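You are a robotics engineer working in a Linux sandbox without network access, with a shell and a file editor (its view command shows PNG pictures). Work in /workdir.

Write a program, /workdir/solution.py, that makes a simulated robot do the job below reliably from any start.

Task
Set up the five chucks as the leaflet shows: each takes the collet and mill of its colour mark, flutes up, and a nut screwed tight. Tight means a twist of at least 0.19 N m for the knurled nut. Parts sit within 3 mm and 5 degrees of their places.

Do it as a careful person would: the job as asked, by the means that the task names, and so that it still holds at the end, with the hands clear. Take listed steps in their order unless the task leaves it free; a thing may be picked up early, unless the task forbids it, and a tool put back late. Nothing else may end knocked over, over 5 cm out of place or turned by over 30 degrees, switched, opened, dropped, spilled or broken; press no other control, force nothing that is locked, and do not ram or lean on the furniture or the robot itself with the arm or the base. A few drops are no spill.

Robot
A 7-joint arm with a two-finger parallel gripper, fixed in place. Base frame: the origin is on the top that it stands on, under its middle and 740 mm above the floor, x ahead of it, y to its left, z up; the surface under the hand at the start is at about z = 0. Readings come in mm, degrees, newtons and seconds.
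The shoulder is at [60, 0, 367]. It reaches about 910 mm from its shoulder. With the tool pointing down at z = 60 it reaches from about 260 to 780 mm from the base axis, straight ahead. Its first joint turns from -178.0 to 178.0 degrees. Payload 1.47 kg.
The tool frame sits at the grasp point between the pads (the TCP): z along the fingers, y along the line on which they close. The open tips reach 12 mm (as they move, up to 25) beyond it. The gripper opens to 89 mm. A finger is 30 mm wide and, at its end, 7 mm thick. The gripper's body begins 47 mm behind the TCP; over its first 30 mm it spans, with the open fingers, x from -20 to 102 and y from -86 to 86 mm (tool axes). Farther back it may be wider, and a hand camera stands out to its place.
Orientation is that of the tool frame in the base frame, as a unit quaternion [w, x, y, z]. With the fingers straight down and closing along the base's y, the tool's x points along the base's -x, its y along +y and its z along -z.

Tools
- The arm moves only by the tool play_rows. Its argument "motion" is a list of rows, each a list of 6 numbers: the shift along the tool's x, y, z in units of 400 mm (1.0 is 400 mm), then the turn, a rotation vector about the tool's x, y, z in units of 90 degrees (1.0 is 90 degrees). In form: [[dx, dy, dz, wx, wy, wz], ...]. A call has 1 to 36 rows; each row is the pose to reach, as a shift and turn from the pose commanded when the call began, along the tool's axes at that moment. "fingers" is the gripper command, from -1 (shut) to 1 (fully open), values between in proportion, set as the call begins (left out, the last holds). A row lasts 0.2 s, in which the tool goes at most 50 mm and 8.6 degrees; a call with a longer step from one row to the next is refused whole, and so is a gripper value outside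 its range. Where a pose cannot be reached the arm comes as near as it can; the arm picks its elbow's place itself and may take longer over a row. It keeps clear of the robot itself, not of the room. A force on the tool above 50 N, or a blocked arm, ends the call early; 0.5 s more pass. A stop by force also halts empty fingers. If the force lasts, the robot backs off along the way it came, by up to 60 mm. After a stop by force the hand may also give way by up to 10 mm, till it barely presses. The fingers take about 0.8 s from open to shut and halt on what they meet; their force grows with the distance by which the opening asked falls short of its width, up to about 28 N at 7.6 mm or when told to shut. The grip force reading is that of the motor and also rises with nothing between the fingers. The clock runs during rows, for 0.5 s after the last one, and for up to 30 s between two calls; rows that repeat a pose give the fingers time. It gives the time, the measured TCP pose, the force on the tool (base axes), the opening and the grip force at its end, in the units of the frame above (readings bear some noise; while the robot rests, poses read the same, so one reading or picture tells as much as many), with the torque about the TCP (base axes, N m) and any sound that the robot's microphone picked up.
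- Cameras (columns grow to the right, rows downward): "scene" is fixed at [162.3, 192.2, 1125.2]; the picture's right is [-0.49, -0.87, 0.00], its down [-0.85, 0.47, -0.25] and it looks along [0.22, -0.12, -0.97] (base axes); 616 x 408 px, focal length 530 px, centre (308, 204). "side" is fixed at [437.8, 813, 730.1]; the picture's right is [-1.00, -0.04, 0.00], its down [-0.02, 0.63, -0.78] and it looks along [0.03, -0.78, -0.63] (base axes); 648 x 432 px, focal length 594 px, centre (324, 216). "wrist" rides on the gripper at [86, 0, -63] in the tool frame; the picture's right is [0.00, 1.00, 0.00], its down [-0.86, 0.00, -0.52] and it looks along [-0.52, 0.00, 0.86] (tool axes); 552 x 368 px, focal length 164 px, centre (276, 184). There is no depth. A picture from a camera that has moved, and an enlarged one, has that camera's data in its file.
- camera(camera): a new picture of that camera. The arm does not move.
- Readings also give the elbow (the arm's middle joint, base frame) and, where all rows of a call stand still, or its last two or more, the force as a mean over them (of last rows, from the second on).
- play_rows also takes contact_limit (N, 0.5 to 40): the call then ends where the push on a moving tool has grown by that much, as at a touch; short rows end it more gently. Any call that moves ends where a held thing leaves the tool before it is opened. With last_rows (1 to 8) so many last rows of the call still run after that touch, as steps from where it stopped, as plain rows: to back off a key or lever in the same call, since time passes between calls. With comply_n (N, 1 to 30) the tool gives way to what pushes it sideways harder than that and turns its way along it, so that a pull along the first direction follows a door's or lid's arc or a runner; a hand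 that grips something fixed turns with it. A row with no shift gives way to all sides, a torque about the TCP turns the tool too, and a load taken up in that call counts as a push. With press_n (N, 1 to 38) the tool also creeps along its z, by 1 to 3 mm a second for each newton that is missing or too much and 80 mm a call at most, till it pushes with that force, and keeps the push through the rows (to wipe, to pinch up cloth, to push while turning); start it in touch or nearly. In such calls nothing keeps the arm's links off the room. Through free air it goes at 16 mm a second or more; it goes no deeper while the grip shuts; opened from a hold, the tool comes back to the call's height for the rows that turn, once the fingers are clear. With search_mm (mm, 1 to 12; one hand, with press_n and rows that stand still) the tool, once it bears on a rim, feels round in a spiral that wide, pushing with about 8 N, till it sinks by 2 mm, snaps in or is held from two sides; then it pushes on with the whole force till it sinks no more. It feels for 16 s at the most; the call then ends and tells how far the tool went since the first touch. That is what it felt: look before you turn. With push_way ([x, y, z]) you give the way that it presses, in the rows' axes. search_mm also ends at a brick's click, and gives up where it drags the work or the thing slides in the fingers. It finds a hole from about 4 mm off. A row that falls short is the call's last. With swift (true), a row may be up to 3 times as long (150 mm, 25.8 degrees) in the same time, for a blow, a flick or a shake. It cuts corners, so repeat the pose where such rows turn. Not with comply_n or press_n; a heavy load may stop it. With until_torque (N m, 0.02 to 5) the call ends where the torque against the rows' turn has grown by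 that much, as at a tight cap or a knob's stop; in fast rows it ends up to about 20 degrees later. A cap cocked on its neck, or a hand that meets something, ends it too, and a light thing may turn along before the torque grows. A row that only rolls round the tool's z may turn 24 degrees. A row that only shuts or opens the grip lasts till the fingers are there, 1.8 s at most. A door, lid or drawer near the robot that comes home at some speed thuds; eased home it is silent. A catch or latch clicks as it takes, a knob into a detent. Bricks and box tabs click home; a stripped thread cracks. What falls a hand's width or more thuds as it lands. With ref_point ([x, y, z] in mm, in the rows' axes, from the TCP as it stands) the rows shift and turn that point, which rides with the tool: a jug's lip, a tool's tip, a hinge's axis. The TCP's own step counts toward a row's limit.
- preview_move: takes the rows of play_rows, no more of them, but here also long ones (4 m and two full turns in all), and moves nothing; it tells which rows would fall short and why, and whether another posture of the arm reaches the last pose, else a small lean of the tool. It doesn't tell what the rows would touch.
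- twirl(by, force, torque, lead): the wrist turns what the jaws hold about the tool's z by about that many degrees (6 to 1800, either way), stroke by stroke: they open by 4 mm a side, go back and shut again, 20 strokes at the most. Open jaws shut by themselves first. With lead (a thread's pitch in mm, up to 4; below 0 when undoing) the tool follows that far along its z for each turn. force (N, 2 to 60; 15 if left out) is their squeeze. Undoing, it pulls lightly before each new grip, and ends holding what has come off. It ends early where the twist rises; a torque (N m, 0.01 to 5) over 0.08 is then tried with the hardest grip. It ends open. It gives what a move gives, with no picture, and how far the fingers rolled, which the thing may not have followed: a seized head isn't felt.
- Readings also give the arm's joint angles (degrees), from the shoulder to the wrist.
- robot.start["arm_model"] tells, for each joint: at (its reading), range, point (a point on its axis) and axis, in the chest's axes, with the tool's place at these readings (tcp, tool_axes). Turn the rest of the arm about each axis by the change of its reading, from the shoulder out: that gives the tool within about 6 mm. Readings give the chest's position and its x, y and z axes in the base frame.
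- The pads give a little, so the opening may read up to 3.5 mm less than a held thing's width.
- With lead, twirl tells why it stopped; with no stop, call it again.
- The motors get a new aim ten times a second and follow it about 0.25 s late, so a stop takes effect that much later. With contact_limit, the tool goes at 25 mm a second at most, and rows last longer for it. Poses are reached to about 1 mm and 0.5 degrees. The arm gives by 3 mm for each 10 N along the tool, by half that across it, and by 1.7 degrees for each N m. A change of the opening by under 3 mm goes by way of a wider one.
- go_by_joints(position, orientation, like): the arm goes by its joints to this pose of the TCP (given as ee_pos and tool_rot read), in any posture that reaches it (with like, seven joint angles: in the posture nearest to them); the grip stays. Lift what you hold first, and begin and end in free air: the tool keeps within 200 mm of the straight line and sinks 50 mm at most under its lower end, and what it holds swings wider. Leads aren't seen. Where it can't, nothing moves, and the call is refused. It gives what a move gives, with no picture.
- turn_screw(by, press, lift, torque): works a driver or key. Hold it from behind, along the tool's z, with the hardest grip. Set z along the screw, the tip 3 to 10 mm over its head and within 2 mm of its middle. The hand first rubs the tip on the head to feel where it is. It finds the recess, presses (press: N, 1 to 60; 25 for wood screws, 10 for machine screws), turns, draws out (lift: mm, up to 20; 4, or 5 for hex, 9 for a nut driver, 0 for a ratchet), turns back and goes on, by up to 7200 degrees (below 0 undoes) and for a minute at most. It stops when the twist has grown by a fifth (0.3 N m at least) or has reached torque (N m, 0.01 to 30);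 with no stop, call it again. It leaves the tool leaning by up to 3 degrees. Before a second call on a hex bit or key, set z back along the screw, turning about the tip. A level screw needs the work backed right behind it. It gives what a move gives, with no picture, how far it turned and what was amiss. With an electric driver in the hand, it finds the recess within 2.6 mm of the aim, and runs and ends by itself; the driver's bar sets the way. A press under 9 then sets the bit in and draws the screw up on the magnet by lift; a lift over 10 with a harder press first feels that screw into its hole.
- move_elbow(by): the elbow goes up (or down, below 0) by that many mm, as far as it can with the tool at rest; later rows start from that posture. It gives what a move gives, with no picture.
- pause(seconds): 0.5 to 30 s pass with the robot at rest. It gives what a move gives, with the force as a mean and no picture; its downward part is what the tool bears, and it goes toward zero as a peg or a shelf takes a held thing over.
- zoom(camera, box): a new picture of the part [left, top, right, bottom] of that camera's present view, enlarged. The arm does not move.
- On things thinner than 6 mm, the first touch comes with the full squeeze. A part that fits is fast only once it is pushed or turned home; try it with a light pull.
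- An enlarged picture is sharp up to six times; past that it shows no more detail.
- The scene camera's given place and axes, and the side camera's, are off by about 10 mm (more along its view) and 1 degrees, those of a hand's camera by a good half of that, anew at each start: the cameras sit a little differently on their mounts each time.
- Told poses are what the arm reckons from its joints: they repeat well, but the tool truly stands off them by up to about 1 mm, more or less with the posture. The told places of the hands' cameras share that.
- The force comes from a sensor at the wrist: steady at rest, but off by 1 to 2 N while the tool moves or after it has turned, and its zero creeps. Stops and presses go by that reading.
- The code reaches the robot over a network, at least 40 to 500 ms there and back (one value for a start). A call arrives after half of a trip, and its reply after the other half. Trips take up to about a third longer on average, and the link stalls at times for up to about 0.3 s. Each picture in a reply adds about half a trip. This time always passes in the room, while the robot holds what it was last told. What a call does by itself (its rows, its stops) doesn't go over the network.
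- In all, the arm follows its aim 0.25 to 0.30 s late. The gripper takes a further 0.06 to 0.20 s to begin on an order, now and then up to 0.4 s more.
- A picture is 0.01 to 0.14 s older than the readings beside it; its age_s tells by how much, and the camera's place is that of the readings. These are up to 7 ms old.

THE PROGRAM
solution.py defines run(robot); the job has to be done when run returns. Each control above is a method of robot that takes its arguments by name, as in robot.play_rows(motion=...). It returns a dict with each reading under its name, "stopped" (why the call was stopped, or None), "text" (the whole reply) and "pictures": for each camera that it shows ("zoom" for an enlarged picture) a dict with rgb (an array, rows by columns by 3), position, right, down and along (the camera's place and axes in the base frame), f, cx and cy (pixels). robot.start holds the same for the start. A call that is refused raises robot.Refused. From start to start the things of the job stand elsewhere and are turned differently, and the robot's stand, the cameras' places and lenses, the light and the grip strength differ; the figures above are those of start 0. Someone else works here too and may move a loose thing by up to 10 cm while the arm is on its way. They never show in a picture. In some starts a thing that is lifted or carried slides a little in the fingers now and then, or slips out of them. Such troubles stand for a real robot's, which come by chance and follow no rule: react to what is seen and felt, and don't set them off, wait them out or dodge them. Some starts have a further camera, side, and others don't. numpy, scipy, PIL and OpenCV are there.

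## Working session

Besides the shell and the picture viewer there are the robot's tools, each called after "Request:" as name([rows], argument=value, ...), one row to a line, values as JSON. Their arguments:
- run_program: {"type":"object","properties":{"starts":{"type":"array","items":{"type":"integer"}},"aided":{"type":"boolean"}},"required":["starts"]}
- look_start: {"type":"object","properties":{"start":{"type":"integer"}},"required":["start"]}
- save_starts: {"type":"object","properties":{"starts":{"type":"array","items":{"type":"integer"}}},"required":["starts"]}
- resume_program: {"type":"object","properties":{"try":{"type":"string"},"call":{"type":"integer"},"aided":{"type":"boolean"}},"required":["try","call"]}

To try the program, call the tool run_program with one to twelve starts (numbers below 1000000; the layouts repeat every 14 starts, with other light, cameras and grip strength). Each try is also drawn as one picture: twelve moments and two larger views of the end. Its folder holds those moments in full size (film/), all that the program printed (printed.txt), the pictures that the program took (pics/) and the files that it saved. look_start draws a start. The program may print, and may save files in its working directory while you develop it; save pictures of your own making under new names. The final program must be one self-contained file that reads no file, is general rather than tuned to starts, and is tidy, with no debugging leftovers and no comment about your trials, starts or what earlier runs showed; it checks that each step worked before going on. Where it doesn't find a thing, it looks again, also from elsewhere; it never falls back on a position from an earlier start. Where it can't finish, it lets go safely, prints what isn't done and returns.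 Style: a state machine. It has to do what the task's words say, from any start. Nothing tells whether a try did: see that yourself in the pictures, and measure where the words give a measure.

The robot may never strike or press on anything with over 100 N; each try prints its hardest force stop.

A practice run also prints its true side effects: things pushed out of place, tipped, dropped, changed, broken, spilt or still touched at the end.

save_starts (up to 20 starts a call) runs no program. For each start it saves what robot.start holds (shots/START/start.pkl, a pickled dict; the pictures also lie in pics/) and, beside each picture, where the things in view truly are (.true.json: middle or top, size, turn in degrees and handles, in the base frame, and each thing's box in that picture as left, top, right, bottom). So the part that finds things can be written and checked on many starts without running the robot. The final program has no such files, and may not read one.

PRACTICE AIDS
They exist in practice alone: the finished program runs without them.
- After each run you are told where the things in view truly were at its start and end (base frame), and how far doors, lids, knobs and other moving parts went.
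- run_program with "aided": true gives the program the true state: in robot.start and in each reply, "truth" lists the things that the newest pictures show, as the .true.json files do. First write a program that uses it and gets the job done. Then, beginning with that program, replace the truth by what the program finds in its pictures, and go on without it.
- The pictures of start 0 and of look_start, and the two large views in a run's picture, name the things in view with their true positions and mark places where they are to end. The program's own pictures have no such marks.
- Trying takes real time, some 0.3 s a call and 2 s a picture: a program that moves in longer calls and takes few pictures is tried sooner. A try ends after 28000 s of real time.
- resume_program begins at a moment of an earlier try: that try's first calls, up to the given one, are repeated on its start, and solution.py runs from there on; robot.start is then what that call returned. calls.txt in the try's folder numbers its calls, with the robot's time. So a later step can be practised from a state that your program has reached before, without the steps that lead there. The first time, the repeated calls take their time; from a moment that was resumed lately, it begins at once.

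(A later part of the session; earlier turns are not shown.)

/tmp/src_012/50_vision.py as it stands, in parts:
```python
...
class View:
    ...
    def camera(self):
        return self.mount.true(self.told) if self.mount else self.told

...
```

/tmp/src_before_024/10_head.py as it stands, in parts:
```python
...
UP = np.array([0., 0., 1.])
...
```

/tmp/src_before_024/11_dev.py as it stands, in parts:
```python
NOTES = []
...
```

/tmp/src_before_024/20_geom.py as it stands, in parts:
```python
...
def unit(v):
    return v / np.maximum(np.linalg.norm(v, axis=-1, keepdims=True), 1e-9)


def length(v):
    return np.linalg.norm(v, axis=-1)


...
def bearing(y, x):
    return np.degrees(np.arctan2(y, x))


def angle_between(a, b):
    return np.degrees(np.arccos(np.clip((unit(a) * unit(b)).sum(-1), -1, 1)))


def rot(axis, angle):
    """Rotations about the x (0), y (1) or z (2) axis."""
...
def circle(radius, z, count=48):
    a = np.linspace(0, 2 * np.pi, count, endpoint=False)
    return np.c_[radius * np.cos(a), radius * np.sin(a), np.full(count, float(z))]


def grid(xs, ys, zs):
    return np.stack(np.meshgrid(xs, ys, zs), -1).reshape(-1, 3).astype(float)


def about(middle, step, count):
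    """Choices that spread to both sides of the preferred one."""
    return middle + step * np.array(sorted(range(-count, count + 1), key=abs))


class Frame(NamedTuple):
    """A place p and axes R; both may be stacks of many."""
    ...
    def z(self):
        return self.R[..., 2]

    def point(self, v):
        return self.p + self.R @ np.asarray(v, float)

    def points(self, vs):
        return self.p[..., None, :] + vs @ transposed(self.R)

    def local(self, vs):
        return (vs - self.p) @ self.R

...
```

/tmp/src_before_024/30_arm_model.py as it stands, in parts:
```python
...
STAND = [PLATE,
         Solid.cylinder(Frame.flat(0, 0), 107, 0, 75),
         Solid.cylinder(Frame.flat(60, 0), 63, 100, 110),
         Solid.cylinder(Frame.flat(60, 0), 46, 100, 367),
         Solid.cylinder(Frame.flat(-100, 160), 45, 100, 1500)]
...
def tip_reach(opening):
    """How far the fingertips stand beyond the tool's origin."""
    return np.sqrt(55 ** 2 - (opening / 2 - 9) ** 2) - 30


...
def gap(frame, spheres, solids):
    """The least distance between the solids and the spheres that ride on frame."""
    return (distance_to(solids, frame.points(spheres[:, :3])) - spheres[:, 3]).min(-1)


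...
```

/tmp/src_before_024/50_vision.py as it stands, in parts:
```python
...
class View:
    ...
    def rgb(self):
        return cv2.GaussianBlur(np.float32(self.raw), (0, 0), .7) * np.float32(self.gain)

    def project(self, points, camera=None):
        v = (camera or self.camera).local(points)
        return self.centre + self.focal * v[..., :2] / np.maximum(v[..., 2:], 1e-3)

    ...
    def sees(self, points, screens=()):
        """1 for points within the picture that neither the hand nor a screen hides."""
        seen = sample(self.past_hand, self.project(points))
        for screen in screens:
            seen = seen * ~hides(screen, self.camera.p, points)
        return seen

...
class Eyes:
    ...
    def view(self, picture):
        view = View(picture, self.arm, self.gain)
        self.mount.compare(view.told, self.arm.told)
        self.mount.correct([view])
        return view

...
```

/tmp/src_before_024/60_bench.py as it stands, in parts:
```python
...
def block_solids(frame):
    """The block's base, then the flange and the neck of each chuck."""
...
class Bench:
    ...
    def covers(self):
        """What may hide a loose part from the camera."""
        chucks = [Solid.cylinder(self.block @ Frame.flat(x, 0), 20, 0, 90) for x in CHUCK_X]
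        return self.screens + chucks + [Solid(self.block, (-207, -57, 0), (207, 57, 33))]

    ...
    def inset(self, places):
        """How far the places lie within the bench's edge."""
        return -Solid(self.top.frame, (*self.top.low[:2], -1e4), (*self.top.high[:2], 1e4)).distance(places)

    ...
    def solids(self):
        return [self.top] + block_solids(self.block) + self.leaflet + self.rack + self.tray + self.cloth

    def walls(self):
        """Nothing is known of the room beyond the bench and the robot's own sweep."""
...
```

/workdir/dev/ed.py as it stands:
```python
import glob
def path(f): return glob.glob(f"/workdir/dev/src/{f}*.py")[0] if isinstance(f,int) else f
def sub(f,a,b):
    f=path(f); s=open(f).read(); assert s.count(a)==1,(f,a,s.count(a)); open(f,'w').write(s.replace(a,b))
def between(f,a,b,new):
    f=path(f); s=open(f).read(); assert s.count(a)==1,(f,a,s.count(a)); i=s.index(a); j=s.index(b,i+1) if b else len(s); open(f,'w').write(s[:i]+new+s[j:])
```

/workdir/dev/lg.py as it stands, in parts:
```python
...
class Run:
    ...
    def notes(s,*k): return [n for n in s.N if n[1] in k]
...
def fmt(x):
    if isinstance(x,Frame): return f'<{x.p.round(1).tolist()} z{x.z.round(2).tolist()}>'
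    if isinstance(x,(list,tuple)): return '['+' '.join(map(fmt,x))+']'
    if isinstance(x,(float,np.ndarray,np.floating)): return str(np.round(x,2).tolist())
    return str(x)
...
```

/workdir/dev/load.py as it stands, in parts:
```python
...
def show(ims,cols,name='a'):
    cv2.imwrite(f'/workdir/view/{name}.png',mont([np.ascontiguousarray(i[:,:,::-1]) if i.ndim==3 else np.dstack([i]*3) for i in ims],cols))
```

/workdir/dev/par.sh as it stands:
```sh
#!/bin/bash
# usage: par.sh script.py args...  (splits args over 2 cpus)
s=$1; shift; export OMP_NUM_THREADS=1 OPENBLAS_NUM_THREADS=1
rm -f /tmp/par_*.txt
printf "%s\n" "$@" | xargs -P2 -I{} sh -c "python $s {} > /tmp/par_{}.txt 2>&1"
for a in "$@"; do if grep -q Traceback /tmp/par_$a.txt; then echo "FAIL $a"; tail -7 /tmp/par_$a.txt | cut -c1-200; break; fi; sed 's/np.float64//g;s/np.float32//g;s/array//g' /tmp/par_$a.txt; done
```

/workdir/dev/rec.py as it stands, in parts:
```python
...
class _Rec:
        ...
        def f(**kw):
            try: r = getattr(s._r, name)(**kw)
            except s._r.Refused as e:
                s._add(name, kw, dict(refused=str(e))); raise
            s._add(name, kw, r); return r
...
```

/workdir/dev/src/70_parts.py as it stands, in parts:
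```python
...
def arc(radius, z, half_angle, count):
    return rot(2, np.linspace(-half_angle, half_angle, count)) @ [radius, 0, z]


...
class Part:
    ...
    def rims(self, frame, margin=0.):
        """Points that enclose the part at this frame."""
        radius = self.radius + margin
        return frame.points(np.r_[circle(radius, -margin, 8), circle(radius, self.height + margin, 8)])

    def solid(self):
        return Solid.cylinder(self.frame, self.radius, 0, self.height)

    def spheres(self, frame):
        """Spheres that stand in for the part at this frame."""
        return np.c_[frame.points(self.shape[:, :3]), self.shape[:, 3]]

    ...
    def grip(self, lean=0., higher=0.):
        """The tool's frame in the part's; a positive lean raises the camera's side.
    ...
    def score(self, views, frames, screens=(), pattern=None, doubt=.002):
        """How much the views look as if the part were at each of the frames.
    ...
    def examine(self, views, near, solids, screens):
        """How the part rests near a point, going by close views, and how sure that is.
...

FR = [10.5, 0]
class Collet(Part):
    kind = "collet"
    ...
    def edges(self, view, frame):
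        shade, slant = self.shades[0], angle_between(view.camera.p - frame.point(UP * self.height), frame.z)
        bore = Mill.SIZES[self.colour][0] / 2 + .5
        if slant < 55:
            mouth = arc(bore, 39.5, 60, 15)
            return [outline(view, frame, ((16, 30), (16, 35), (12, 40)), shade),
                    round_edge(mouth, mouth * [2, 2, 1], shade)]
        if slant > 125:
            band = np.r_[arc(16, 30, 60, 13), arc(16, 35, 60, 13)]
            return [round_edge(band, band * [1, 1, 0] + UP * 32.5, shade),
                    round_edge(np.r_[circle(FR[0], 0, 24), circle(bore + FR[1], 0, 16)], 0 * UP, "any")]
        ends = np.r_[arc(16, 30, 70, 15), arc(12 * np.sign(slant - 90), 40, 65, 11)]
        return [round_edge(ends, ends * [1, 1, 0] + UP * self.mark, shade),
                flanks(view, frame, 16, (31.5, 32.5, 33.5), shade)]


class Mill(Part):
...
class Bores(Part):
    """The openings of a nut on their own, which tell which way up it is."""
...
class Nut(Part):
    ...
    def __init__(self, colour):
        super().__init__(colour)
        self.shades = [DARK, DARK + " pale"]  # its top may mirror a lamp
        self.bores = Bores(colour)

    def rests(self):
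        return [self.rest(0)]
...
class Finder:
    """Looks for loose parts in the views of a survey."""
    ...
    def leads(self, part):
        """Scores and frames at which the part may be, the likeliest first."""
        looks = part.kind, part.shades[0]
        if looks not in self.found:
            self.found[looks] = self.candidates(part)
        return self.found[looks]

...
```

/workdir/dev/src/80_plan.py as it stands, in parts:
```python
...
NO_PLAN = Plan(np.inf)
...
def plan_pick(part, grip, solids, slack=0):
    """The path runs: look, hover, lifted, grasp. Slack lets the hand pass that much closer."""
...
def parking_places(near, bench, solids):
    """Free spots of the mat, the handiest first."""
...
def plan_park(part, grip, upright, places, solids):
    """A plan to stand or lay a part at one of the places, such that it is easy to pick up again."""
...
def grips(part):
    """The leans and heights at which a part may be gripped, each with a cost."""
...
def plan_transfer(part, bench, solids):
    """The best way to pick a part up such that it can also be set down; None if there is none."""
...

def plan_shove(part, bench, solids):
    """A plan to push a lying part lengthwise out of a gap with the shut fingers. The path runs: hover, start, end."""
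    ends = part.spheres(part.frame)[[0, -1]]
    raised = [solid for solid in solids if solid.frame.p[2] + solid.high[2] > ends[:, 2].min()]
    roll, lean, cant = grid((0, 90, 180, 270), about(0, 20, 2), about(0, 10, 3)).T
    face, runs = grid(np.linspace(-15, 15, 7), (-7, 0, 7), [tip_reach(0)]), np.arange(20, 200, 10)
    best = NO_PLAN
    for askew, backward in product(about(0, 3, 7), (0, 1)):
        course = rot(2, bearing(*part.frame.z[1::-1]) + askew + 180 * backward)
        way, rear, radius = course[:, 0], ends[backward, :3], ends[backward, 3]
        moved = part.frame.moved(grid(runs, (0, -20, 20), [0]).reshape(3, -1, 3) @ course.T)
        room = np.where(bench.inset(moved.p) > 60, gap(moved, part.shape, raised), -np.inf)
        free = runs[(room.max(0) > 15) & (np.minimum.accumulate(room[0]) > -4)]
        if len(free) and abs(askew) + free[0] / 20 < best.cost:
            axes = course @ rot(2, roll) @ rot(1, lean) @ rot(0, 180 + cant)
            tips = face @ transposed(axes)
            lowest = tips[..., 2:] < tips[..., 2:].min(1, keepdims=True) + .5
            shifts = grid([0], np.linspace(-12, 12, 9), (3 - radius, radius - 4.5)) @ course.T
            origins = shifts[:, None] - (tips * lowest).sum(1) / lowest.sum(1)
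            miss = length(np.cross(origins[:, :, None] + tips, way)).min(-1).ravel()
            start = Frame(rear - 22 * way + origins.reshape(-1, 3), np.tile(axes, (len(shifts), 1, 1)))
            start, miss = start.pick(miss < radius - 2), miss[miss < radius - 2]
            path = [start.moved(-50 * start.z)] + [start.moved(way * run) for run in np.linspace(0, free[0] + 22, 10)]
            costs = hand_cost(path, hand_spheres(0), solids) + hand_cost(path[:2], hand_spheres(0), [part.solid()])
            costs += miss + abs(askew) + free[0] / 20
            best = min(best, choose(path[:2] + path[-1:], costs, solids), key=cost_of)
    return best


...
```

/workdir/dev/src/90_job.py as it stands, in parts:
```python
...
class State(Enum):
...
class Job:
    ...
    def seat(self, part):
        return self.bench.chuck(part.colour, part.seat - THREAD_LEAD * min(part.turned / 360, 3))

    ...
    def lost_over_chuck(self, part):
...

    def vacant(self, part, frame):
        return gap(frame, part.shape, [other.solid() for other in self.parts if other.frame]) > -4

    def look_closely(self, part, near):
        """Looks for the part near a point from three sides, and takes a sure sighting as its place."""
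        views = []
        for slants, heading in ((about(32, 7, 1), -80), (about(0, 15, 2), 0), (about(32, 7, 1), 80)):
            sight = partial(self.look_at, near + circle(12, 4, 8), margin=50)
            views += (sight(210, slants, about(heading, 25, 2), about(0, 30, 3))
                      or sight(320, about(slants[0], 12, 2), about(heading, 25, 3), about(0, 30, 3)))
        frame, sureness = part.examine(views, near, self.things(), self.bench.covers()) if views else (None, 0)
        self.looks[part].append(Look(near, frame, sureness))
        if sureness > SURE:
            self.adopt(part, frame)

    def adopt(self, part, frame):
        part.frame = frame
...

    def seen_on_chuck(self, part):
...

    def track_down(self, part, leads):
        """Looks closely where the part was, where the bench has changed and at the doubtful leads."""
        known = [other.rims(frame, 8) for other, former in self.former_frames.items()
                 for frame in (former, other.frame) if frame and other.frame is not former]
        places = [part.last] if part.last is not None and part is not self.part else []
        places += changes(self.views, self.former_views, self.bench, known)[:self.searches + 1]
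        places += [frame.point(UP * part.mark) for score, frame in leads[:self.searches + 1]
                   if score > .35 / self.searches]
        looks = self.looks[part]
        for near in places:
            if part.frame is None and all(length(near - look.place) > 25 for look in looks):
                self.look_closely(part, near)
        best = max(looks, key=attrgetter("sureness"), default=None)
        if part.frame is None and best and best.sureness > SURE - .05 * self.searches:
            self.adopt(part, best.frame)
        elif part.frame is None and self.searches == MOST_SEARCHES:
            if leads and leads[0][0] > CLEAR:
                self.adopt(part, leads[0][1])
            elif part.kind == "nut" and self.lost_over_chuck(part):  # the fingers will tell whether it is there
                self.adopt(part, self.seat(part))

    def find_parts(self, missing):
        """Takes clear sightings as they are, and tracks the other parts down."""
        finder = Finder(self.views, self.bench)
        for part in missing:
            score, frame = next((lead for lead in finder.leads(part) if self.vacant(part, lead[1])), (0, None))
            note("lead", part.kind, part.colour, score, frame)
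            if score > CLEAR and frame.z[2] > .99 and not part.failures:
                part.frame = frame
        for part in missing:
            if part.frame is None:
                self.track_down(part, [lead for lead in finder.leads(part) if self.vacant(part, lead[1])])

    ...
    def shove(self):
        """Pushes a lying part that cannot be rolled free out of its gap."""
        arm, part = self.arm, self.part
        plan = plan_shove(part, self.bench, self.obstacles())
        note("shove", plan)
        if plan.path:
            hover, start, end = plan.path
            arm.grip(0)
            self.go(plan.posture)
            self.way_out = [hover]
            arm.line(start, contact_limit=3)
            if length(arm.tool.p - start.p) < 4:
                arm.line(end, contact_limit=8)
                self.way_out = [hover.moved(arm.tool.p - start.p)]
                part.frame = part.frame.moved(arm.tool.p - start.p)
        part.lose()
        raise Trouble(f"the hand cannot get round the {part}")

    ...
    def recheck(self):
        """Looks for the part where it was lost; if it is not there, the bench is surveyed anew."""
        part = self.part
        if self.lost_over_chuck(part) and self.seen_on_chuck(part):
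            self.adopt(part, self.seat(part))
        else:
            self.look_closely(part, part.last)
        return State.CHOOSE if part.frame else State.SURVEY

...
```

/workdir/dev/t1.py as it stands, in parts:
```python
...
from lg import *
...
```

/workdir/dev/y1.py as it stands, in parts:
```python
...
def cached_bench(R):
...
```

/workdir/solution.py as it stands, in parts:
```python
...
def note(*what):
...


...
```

```bash
cd /workdir/dev; cat > /tmp/e9.py <<'EOF'
from ed import *
sub(70,'''circle(FR[0], 0, 24), circle(bore + FR[1], 0, 16)''','''circle(11.5, 0, 24), circle(bore + .2, 0, 16)''')
sub(70,'''FR = [10.5, 0]
''','')
sub(70,'''bore = Mill.SIZES[self.colour][0] / 2 + .5
''','''bore = Mill.SIZES[self.colour][0] / 2
''')
sub(70,'''arc(bore, 39.5''','''arc(bore + .5, 39.5''')
EOF
./py /tmp/e9.py; cat > /tmp/a12.py <<'EOF'
from y1 import *
for s,xy in (('027_190',(320,-263)),):
    B=cached_bench(Run(s)); p=Collet('blue'); p.frame=Frame(np.array([*xy,40.]),rot(0,180)); sol=B.solids()+STAND+B.walls()
    for lean,higher,c in grips(p):
        g=p.grip(lean,higher); t=p.frame@g
        print(lean,higher,[round(plan_pick(p,g,sol,k).cost,1) for k in (0,3,6)],round(plan_park(p,g,False,parking_places(p.frame.p,B,sol),sol).cost,1),t.points(grid((-15,15),[0],[tip_reach(32)])).round().tolist())
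print([(s.low,s.high) for s in block_solids(B.block)][:3])
EOF
./py /tmp/a12.py; grep -n "def block_solids" -A12 src/60_bench.py
```

```text
142.0 0 [inf, inf, inf] 9.6 [[343.0, -263.0, 19.0], [319.0, -263.0, 1.0]]
-142.0 0 [inf, inf, inf] 7.6 [[321.0, -263.0, 1.0], [297.0, -263.0, 19.0]]
135.0 0 [inf, inf, inf] 8.5 [[341.0, -263.0, 22.0], [320.0, -263.0, 1.0]]
-135.0 0 [inf, inf, inf] 4.3 [[320.0, -263.0, 1.0], [299.0, -263.0, 22.0]]
128.0 0 [inf, inf, inf] 7.4 [[339.0, -263.0, 24.0], [321.0, -263.0, 1.0]]
-128.0 0 [inf, inf, inf] 7.2 [[319.0, -263.0, 1.0], [301.0, -263.0, 24.0]]
142.0 3.5 [inf, inf, inf] 10.2 [[343.0, -263.0, 19.0], [320.0, -263.0, 1.0]]
-142.0 3.5 [inf, inf, inf] 8.1 [[320.0, -263.0, 1.0], [297.0, -263.0, 19.0]]
135.0 3.5 [inf, inf, inf] 8.5 [[341.0, -263.0, 22.0], [320.0, -263.0, 1.0]]
-135.0 3.5 [inf, inf, inf] 4.3 [[320.0, -263.0, 1.0], [299.0, -263.0, 22.0]]
128.0 3.5 [inf, inf, inf] 7.2 [[339.0, -263.0, 24.0], [320.0, -263.0, 1.0]]
-128.0 3.5 [inf, inf, inf] 6.8 [[320.0, -263.0, 1.0], [301.0, -263.0, 24.0]]
[((-210, -60, 0), (210, 60, 34)), ((-32, -32, 34), (32, 32, 60)), ((-22, -22, 60), (22, 22, 92))]
41:def block_solids(frame):
42-    """The block's base, then the flange and the neck of each chuck."""
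43-    solids = [Solid(frame, (-210, -60, 0), (210, 60, 34))]
44-    for x in CHUCK_X:
45-        chuck = frame @ Frame.flat(x, 0)
46-        solids += [Solid.cylinder(chuck, 32, 34, 60), Solid.cylinder(chuck, 22, 60, 92)]
47-    return solids
48-
49-
50-def panel_edges():
51-    sides = grid((-210, 210), [0], np.linspace(20, 280, 10))
52-    ends = grid(np.linspace(-190, 190, 10), [0], (0, 297))
53-    along = np.repeat([UP, [1, 0, 0]], 20, 0)
```

```bash
cd /workdir/runs; for d in 0{08,09,10,11,12,13,14,17,18,19,20,21,22,23,27}_*; do n=$(grep -E "left the (fingers|tool)" $d/printed.txt | grep -v purpose | sed -E 's/ of the [a-z]+ chuck has left the fingers//; s/a (straight )?move.*/mv/; s/: (the )?/:/' | tr '\n' ' '); [ -n "$n" ] && echo "$d $n $(grep -c 'not done' $d/printed.txt) $(grep -c purpose $d/printed.txt)"; done; ls -d 0{08,09,10,11,12,13,14,17,18,19,20,21,22,23,27}_* | wc -l; cd ../dev; ./py t1.py 027_186 "mill of the yel" | tail -n +17 | head -30; ./py v1.py 027_195:802 027_195:878 027_186:491
```

```text
012_start112 carry:mill  7 5
012_start113 carry:collet  8 6
014_start128 carry:nut  0 2
014_start135 carry:nut  0 5
017_start140 carry:collet carry:nut  0 0
017_start141 park:nut  0 0
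017_start145 carry:collet carry:mill carry:nut  1 0
018_start147 grasp:mv carry:collet carry:mv carry:mv  2 0
020_start154 carry:mv  3 10
020_start162 carry:mv park:mv  2 6
021_start170 carry:mv carry:mill carry:nut  2 1
021_start171 carry:mv  7 0
021_start172 park:nut park:nut park:nut  1 1
022_start171 carry:mv  1 1
022_start178 carry:collet  0 0
027_start193 carry:collet grasp:mv  0 3
027_start194 carry:mill carry:mill  0 6
88
520    examine mill yellow [559.0, -75.0, 48.0] 0 [0.23 0] ([401.0, 64.0, 108.0], 0)
527    examine mill yellow [722.0, 452.0, 51.0] 90 [0.27 0] ([518.0, 179.0, 104.0], 0)
547    examine mill yellow [826.0, 179.0, 34.0] 90 [0.08 0] ([518.0, 179.0, 104.0], 0)
553    examine mill yellow [833.0, 368.0, 37.0] 180 [0.11 0] ([518.0, 179.0, 104.0], 0)
553 plan mill of the yellow chu False
553   TROUBLE SHOVE the hand cannot get round the mill of the yellow chuck
562    examine mill yellow [760.0, 368.0, 31.0] 0 [0.06 0] ([518.0, 179.0, 104.0], 0)
606    examine mill yellow [779.0, 387.0, 78.0] 90 [0.18 0] ([518.0, 179.0, 104.0], 0)
612    examine mill yellow [739.0, 513.0, 7.0] 90 [0.14 0] ([518.0, 179.0, 104.0], 0)
636    examine mill yellow [721.0, 456.0, 46.0] 66 [0.11 0] ([518.0, 179.0, 104.0], 0)
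655    examine mill yellow [804.0, 329.0, 33.0] 180 [0.15 0] ([518.0, 179.0, 104.0], 0)
701    examine mill yellow [767.0, 392.0, 45.0] 90 [0.26 0] ([518.0, 179.0, 104.0], 0)
708    examine mill yellow [744.0, 498.0, 47.0] 90 [0.25 0] ([518.0, 179.0, 104.0], 0)
730    examine mill yellow [236.0, -634.0, 55.0] 90 [-0.16 0] ([283.0, -51.0, 105.0], 0)
737    examine mill yellow [271.0, -629.0, -9.0] 0 [0.05 0] ([283.0, -51.0, 105.0], 0)
745    examine mill yellow [722.0, 454.0, 30.0] 90 [0.33 0] ([518.0, 179.0, 104.0], 0)
751    examine mill yellow [738.0, 512.0, 4.0] 90 [0.34 0] ([518.0, 179.0, 104.0], 0)
769    examine mill yellow [832.0, 369.0, 35.0] 180 [0.26 0] ([518.0, 179.0, 104.0], 0)
027_195:802 [(0, '[0.39, 0.14, -0.05]'), (90, '[0.26, 0.08, -0.13]'), (180, '[0.42, 0.12, -0.07]'), (14, '[0.32, 0.12, 0.11]')]
027_195:878 [(0, '[0.0, 0.0, 0.21]'), (90, '[0.0, 0.0, 0.1]'), (180, '[0.0, 0.0, 0.12]'), (87, '[0.0, 0.0, 0.09]')]
027_186:491 [(0, '[0.15, 0.14, 0.1]'), (90, '[0.55, 0.33, 0.0]'), (180, '[0.21, 0.24, 0.14]'), (154, '[0.14, 0.29, 0.0]')]
```

View /workdir/view/a.png

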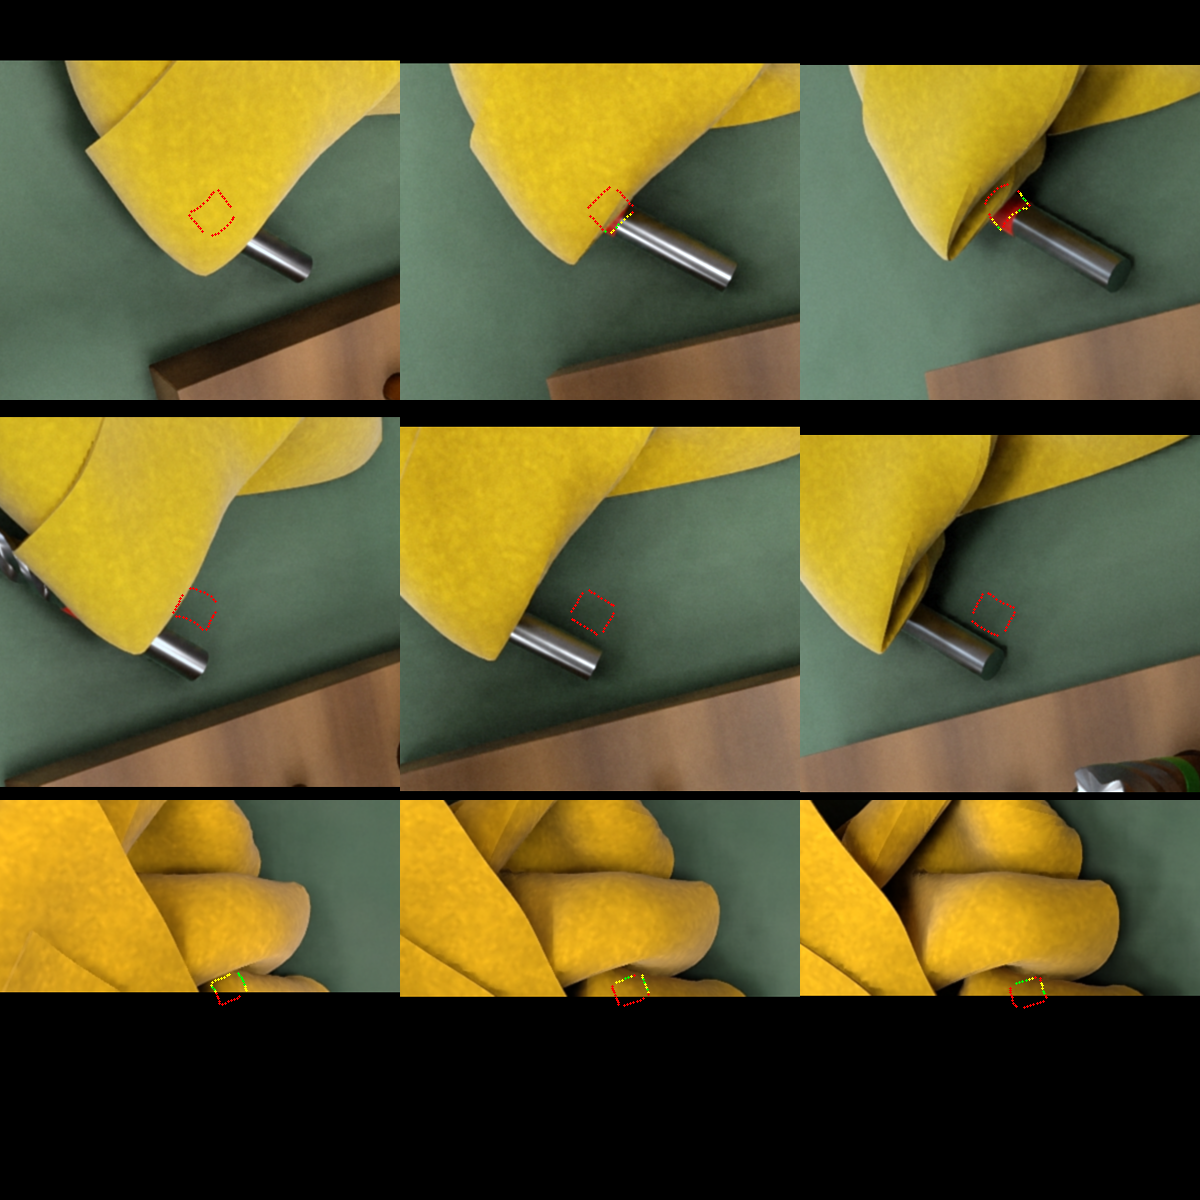

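```bash
cd /workdir/dev; cat > f1.py <<'EOF'
# leads of lost parts in later surveys, with and without the former survey's score
from y1 import *
s=sys.argv[1]; R=Run(s); B=cached_bench(R); S=R.notes('state'); sv=[]
for k,n in enumerate(S):
    if n[2]=='SURVEY':
        e=next((m[0] for m in R.notes('lead') if m[0]>n[0]),None)
        if e: sv.append((n[0],e))
def views(a,b): return [R.view(k) for k in range(a,b) if R.L[k]['name']=='zoom']
V0=views(*sv[0]); seen=set()
for a,b in sv[1:]:
    todo=[m for m in R.notes('lead') if m[0]==b and (m[2],m[3]) not in seen]
    if not todo: continue
    V=views(a,b); F=Finder(V,B)
    for m in todo:
        seen.add((m[2],m[3])); p=dict(collet=Collet,mill=Mill,nut=Nut)[m[2]](m[3])
        T=[t['centre'] for k in range(a,b) for t in R.L[k]['reply'].get('truth',[]) if m[2] in t['name'] and (m[2]=='nut' or t['name'].startswith(m[3]))]
        if m[2]=='nut': continue
        print(s,m[2],m[3],T[-1:],' '.join(('*' if T and length(f.point(UP*p.height/2)-np.array(T)).min()<25 else '')+'%.2f/%.2f'%(sc,p.score(V0,f,B.covers(),doubt=.25)) for sc,f in F.leads(p)[:9]))
EOF
./par.sh f1.py 027_186 027_188 027_189 027_190 027_195 027_184
```

```text
027_186 mill yellow [[460.0, 112.0, 138.0]] 0.40/0.38 0.39/0.32 0.38/0.37 0.36/0.55 0.34/0.54 0.30/0.29 0.30/0.53 0.27/0.27 0.27/0.25
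027_189 collet blue [[600.0, 146.0, 20.0]] 0.21/0.29 0.14/-0.37
027_190 collet white [[320.0, -263.0, 20.0]] 0.57/0.38 0.44/0.44 0.42/0.33 0.40/0.52 0.38/0.33 0.37/0.29 0.37/0.21 0.35/0.18 0.33/0.14
027_190 collet red [[308.0, -152.0, 20.0]] *0.95/0.00 0.22/0.35
027_195 collet yellow [[437.0, 53.0, 20.0]] *0.92/0.00 0.50/0.49 0.39/0.38 0.39/0.36 0.34/0.34 0.32/0.30 0.32/0.27 0.28/0.23 0.26/0.47
027_195 collet green [[378.0, -349.0, 20.0]] 0.28/0.44 0.24/0.45 0.22/0.19 0.13/0.00 0.13/0.00 0.11/0.02 0.11/0.02
027_195 mill red [[810.0, -155.0, 6.0]] *0.37/0.81 0.34/0.00 0.29/0.64 *0.24/0.00 0.16/0.00
```

```bash
cd /workdir/dev; cat > /tmp/a13.py <<'EOF'
from y1 import *
R=Run('027_186'); c=np.array([499,3,4.]); ims=[]
ks=[k for k in range(305,560) if R.L[k]['name']=='zoom']
print([(k,t['centre']) for k in ks for t in R.L[k]['reply'].get('truth',[]) if t['name'].startswith('yellow-b')][:8])
for k in ks:
    v=R.view(k)
    if v.sees(c)>0 and len(ims)<8:
        im=np.pad(v.rgb.clip(0,255).astype(np.uint8),((400,400),(400,400),(0,0))); u=v.project(c); h=int(110*v.focal/length(v.camera.p-c)); a=(u-h).astype(int)+400
        im=cv2.resize(im[a[1]:a[1]+2*h,a[0]:a[0]+2*h],(330,330)); cv2.circle(im,(165,165),3,(255,0,255)); ims.append(im)
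show(ims,4)
EOF
./py /tmp/a13.py
```

```text
[(308, [460.0, 112.0, 138.0]), (312, [460.0, 112.0, 138.0]), (313, [460.0, 112.0, 138.0]), (316, [460.0, 112.0, 138.0]), (317, [460.0, 112.0, 138.0]), (320, [460.0, 112.0, 138.0]), (321, [460.0, 112.0, 138.0]), (324, [460.0, 112.0, 138.0])]
```

View /workdir/view/a.png

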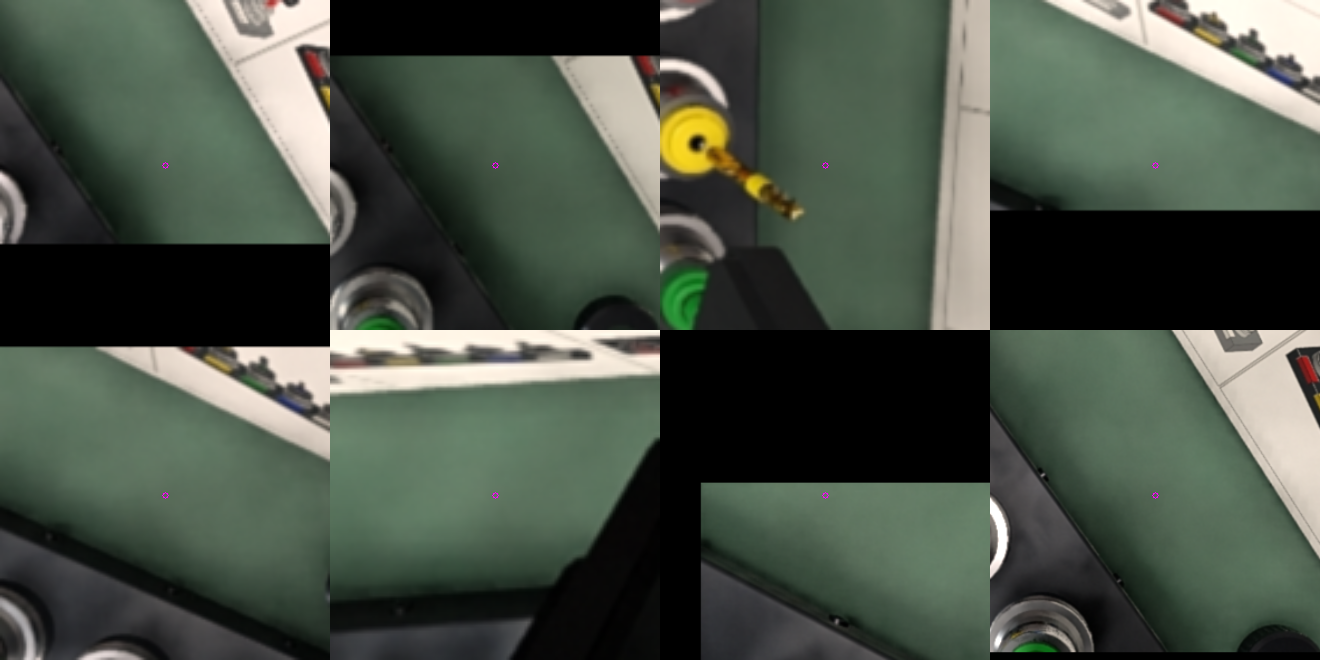

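```bash
cd /workdir/dev; cat > /tmp/a14.py <<'EOF'
from y1 import *
R=Run('027_186'); last=None
for k,l in enumerate(R.L):
    for t in l['reply'].get('truth',[]):
        if t['name'].startswith('yellow-b') and (last is None or length(np.array(t['centre'])-last)>3): print(k,t['centre'],t['tilt'],[n[2:] for n in R.notes('state') if n[0]<=k][-1]); last=t['centre']
for n in R.N:
    if 300<n[0]<380 and n[1] in('state','seated','change','examine'): print(n[0],fmt(n[1:]))
EOF
./py /tmp/a14.py
```

```text
Traceback (most recent call last):
  File "/tmp/a14.py", line 5, in <module>
    if t['name'].startswith('yellow-b') and (last is None or length(np.array(t['centre'])-last)>3): print(k,t['centre'],t['tilt'],[n[2:] for n in R.notes('state') if n[0]<=k][-1]); last=t['centre']
                                                                                                                                  ~~~~~~~~~~~~~~~~~~~~~~~~~~~~~~~~~~~~~~~~~~~~^^^^
IndexError: list index out of range
```

```bash
cd /workdir/dev; cat > /tmp/e10.py <<'EOF'
from ed import *
between(90,'''        if self.lost_over_chuck(part) and self.seen_on_chuck(part):''','''        return State.CHOOSE if part.frame else State.SURVEY''','''        if not self.lost_over_chuck(part):
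            self.look_closely(part, part.last)
        elif self.seen_on_chuck(part):
            self.adopt(part, self.seat(part))
        else:
            self.look_closely(part, self.seat(part).point(UP * (part.mark + part.height / 3)))
''')
sub(90,'''            elif part.kind == "nut" and self.lost_over_chuck(part):  # the fingers will tell whether it is there
                self.adopt(part, self.seat(part))
''','''            elif part.kind == "nut" and self.lost_over_chuck(part) and not part.felt_for:
                part.frame, part.felt_for = self.seat(part), True
''')
sub(70,'''        self.bores = Bores(colour)
''','''        self.bores = Bores(colour)
        self.felt_for = False  # whether the fingers have sought it on its chuck after the camera could not find it
''')
between(90,'''    def vacant(self, part, frame):''','''    def look_closely''','''    def fresh_leads(self, finder, part):
        """Where the part may be: not where another one is, nor where something has looked like it all along."""
        others, leads = [other.solid() for other in self.parts if other.frame], []
        formers = [frame for other, frame in self.former_frames.items() if frame and other.shades == part.shades]
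        for score, frame in finder.leads(part):
            if all(length(frame.p - former.p) > 60 for former in formers):
                score -= max(0, part.score(self.former_views, frame, self.bench.covers(), doubt=.25))
            if gap(frame, part.shape, others) > -4:
                leads.append((score, frame))
        return sorted(leads, key=itemgetter(0), reverse=True)

''')
sub(90,'''next((lead for lead in finder.leads(part) if self.vacant(part, lead[1])), (0, None))''','''next(iter(self.fresh_leads(finder, part)), (0, None))''')
sub(90,'''[lead for lead in finder.leads(part) if self.vacant(part, lead[1])])''','''self.fresh_leads(finder, part))''')
between(80,'''def plan_shove(part, bench, solids):''','''            axes = course @ rot(2, roll)''','''def shoves(part):
    """Ways to push a part: a cost, the course, where and how thick its rear is, and the room that it needs."""
    if abs(part.frame.z[2]) > .6:
        low = np.r_[part.frame.p[:2], part.rims(part.frame)[:, 2].min() + 10]
        for course in rot(2, np.arange(0, 360, 10)):
            yield 0, course, low - course[:, 0] * (part.radius - 10), 10, 45
    else:
        ends = part.spheres(part.frame)[[0, -1]]
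        for askew, backward in product(about(0, 3, 7), (0, 1)):
            course = rot(2, bearing(*part.frame.z[1::-1]) + askew + 180 * backward)
            yield abs(askew), course, ends[backward, :3], ends[backward, 3], 15


def plan_shove(part, bench, solids):
    """A plan to push a fallen part out of a gap with the shut fingers. The path runs: hover, start, end."""
    bottom = part.spheres(part.frame)[:, 2].min()
    raised = [solid for solid in solids if solid.frame.p[2] + solid.high[2] > bottom]
    roll, lean, cant = grid((0, 90, 180, 270), about(0, 20, 2), about(0, 10, 3)).T
    face, runs = grid(np.linspace(-15, 15, 7), (-7, 0, 7), [tip_reach(0)]), np.arange(20, 200, 10)
    best = NO_PLAN
    for cost, course, rear, radius, need in shoves(part):
        way = course[:, 0]
        moved = part.frame.moved(grid(runs, (0, -20, 20), [0]).reshape(3, -1, 3) @ course.T)
        room = np.where(bench.inset(moved.p) > 60, gap(moved, part.shape, raised), -np.inf)
        free = runs[(room.max(0) > need) & (np.minimum.accumulate(room[0]) > -4)]
        if len(free) and cost + free[0] / 20 < best.cost:
''')
sub(80,'''costs += miss + abs(askew) + free[0] / 20''','''costs += miss + cost + free[0] / 20''')
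sub(90,'''"""Pushes a lying part that cannot''','''"""Pushes a fallen part that cannot''')
EOF
./py /tmp/e10.py; cat > /tmp/a15.py <<'EOF'
from y1 import *
for s,xy in (('027_190',(320,-263)),('027_190',(329,-301))):
    B=cached_bench(Run(s)); p=Collet('blue'); p.frame=Frame(np.array([*xy,40.]),rot(0,180)); del NOTES[:]; sol=B.solids()+STAND+B.walls()
    t0=time.time(); P=plan_shove(p,B,sol); print(P.cost,[B.block.local(f.p).round().tolist() for f in P.path],fmt(P.path[1].z),time.time()-t0)
    d=P.path[2].p-P.path[1].p; p.frame=p.frame.moved(d-unit(d)*10); print(B.block.local(p.frame.p).round(),bool(plan_transfer(p,B,sol)))
for a in '027_189:184 027_189:247 027_190:125 027_190:163 027_190:184 027_190:228 027_195:273 027_195:336'.split():
    s,i=a.split(':'); R=Run(s); B=cached_bench(R); n=[n for n in R.notes('examine') if n[0]==int(i)][0]; p=Collet(n[3])
    f,su=p.examine([R.view(k) for k in [k for k in range(n[0]) if 'pic' in R.L[k]][-n[8]:]],n[7],B.solids()+STAND,B.covers()); print(a,fmt(n[7]),fmt(f.point(UP*20)),round(angle_between(f.z,UP)),round(su,2))
EOF
./py /tmp/a15.py
```

```text
Traceback (most recent call last):
  File "/tmp/a15.py", line 4, in <module>
    t0=time.time(); P=plan_shove(p,B,sol); print(P.cost,[B.block.local(f.p).round().tolist() for f in P.path],fmt(P.path[1].z),time.time()-t0)
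                                                                                                      ^^^^^^
TypeError: 'NoneType' object is not iterable
```

```bash
cd /workdir/dev; sed -i 's/low - course\[:, 0\] \* (part.radius - 10), 10, 45/low - course[:, 0] * part.radius, 10, 35/' src/80_plan.py; sed -i 's/d-unit(d)\*10/d-unit(d)*15/' /tmp/a15.py; ./py /tmp/a15.py
```

```text
8.356181995502656 [[-36.0, 105.0, 76.0], [-24.0, 85.0, 32.0], [-84.0, 101.0, 32.0]] [-0.39, -0.26, -0.88] 18.819322109222412
[-115.   95.   40.] True
5.424256068109561 [[-60.0, 105.0, 76.0], [-75.0, 86.0, 32.0], [-33.0, 90.0, 32.0]] [-0.39, 0.26, -0.88] 13.403930902481079
[-4. 91. 40.] False
027_189:184 [599.16, 148.27, 10.0] [599.17, 146.52, 20.64] 180 1.01
027_189:247 [580.14, 105.04, 34.0] [599.56, 145.96, 20.93] 180 0.82
027_190:125 [320.0, -262.0, 10.0] [321.02, -262.23, 20.34] 180 1.02
027_190:163 [304.0, -214.0, 35.0] [319.61, -274.02, 34.78] 82 0.46
027_190:184 [356.97, -285.55, 7.69] [330.24, -300.28, 20.23] 180 0.89
027_190:228 [332.0, -302.0, 10.0] [328.39, -299.46, 18.35] 0 0.4
027_195:273 [378.0, -350.0, 10.0] [377.69, -348.61, 20.2] 180 0.9
027_195:336 [387.0, -324.0, 34.0] [377.68, -348.46, 19.64] 180 0.98
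```

```bash
cd /workdir/dev; sed -i 's/part.radius, 10, 35/part.radius, 10, 45/' src/80_plan.py; sed -i '/^for a in/,$d' /tmp/a15.py; sed -i 's/d-unit(d)\*15/d-unit(d)*12/; s/B.block.local(p.frame.p).round(),/B.block.local(p.frame.p).round(),fmt(d),/' /tmp/a15.py; ./py /tmp/a15.py
```

```text
Traceback (most recent call last):
  File "/tmp/a15.py", line 4, in <module>
    t0=time.time(); P=plan_shove(p,B,sol); print(P.cost,[B.block.local(f.p).round().tolist() for f in P.path],fmt(P.path[1].z),time.time()-t0)
                                                                                                      ^^^^^^
TypeError: 'NoneType' object is not iterable
```

```bash
cd /workdir/dev; sed -i 's/part.radius, 10, 45/part.radius, 10, 35/' src/80_plan.py; python final.py; grep -c "note(" ../solution.py; cp ../solution.py /tmp/final_v1.py
```

```text
2481 lines
local mark_size {'slant'}
local leanings {'flat', 'upright'}
local leanings {'flat'}
local locate_held {'views'}
local leanings {'upright'}
0
```

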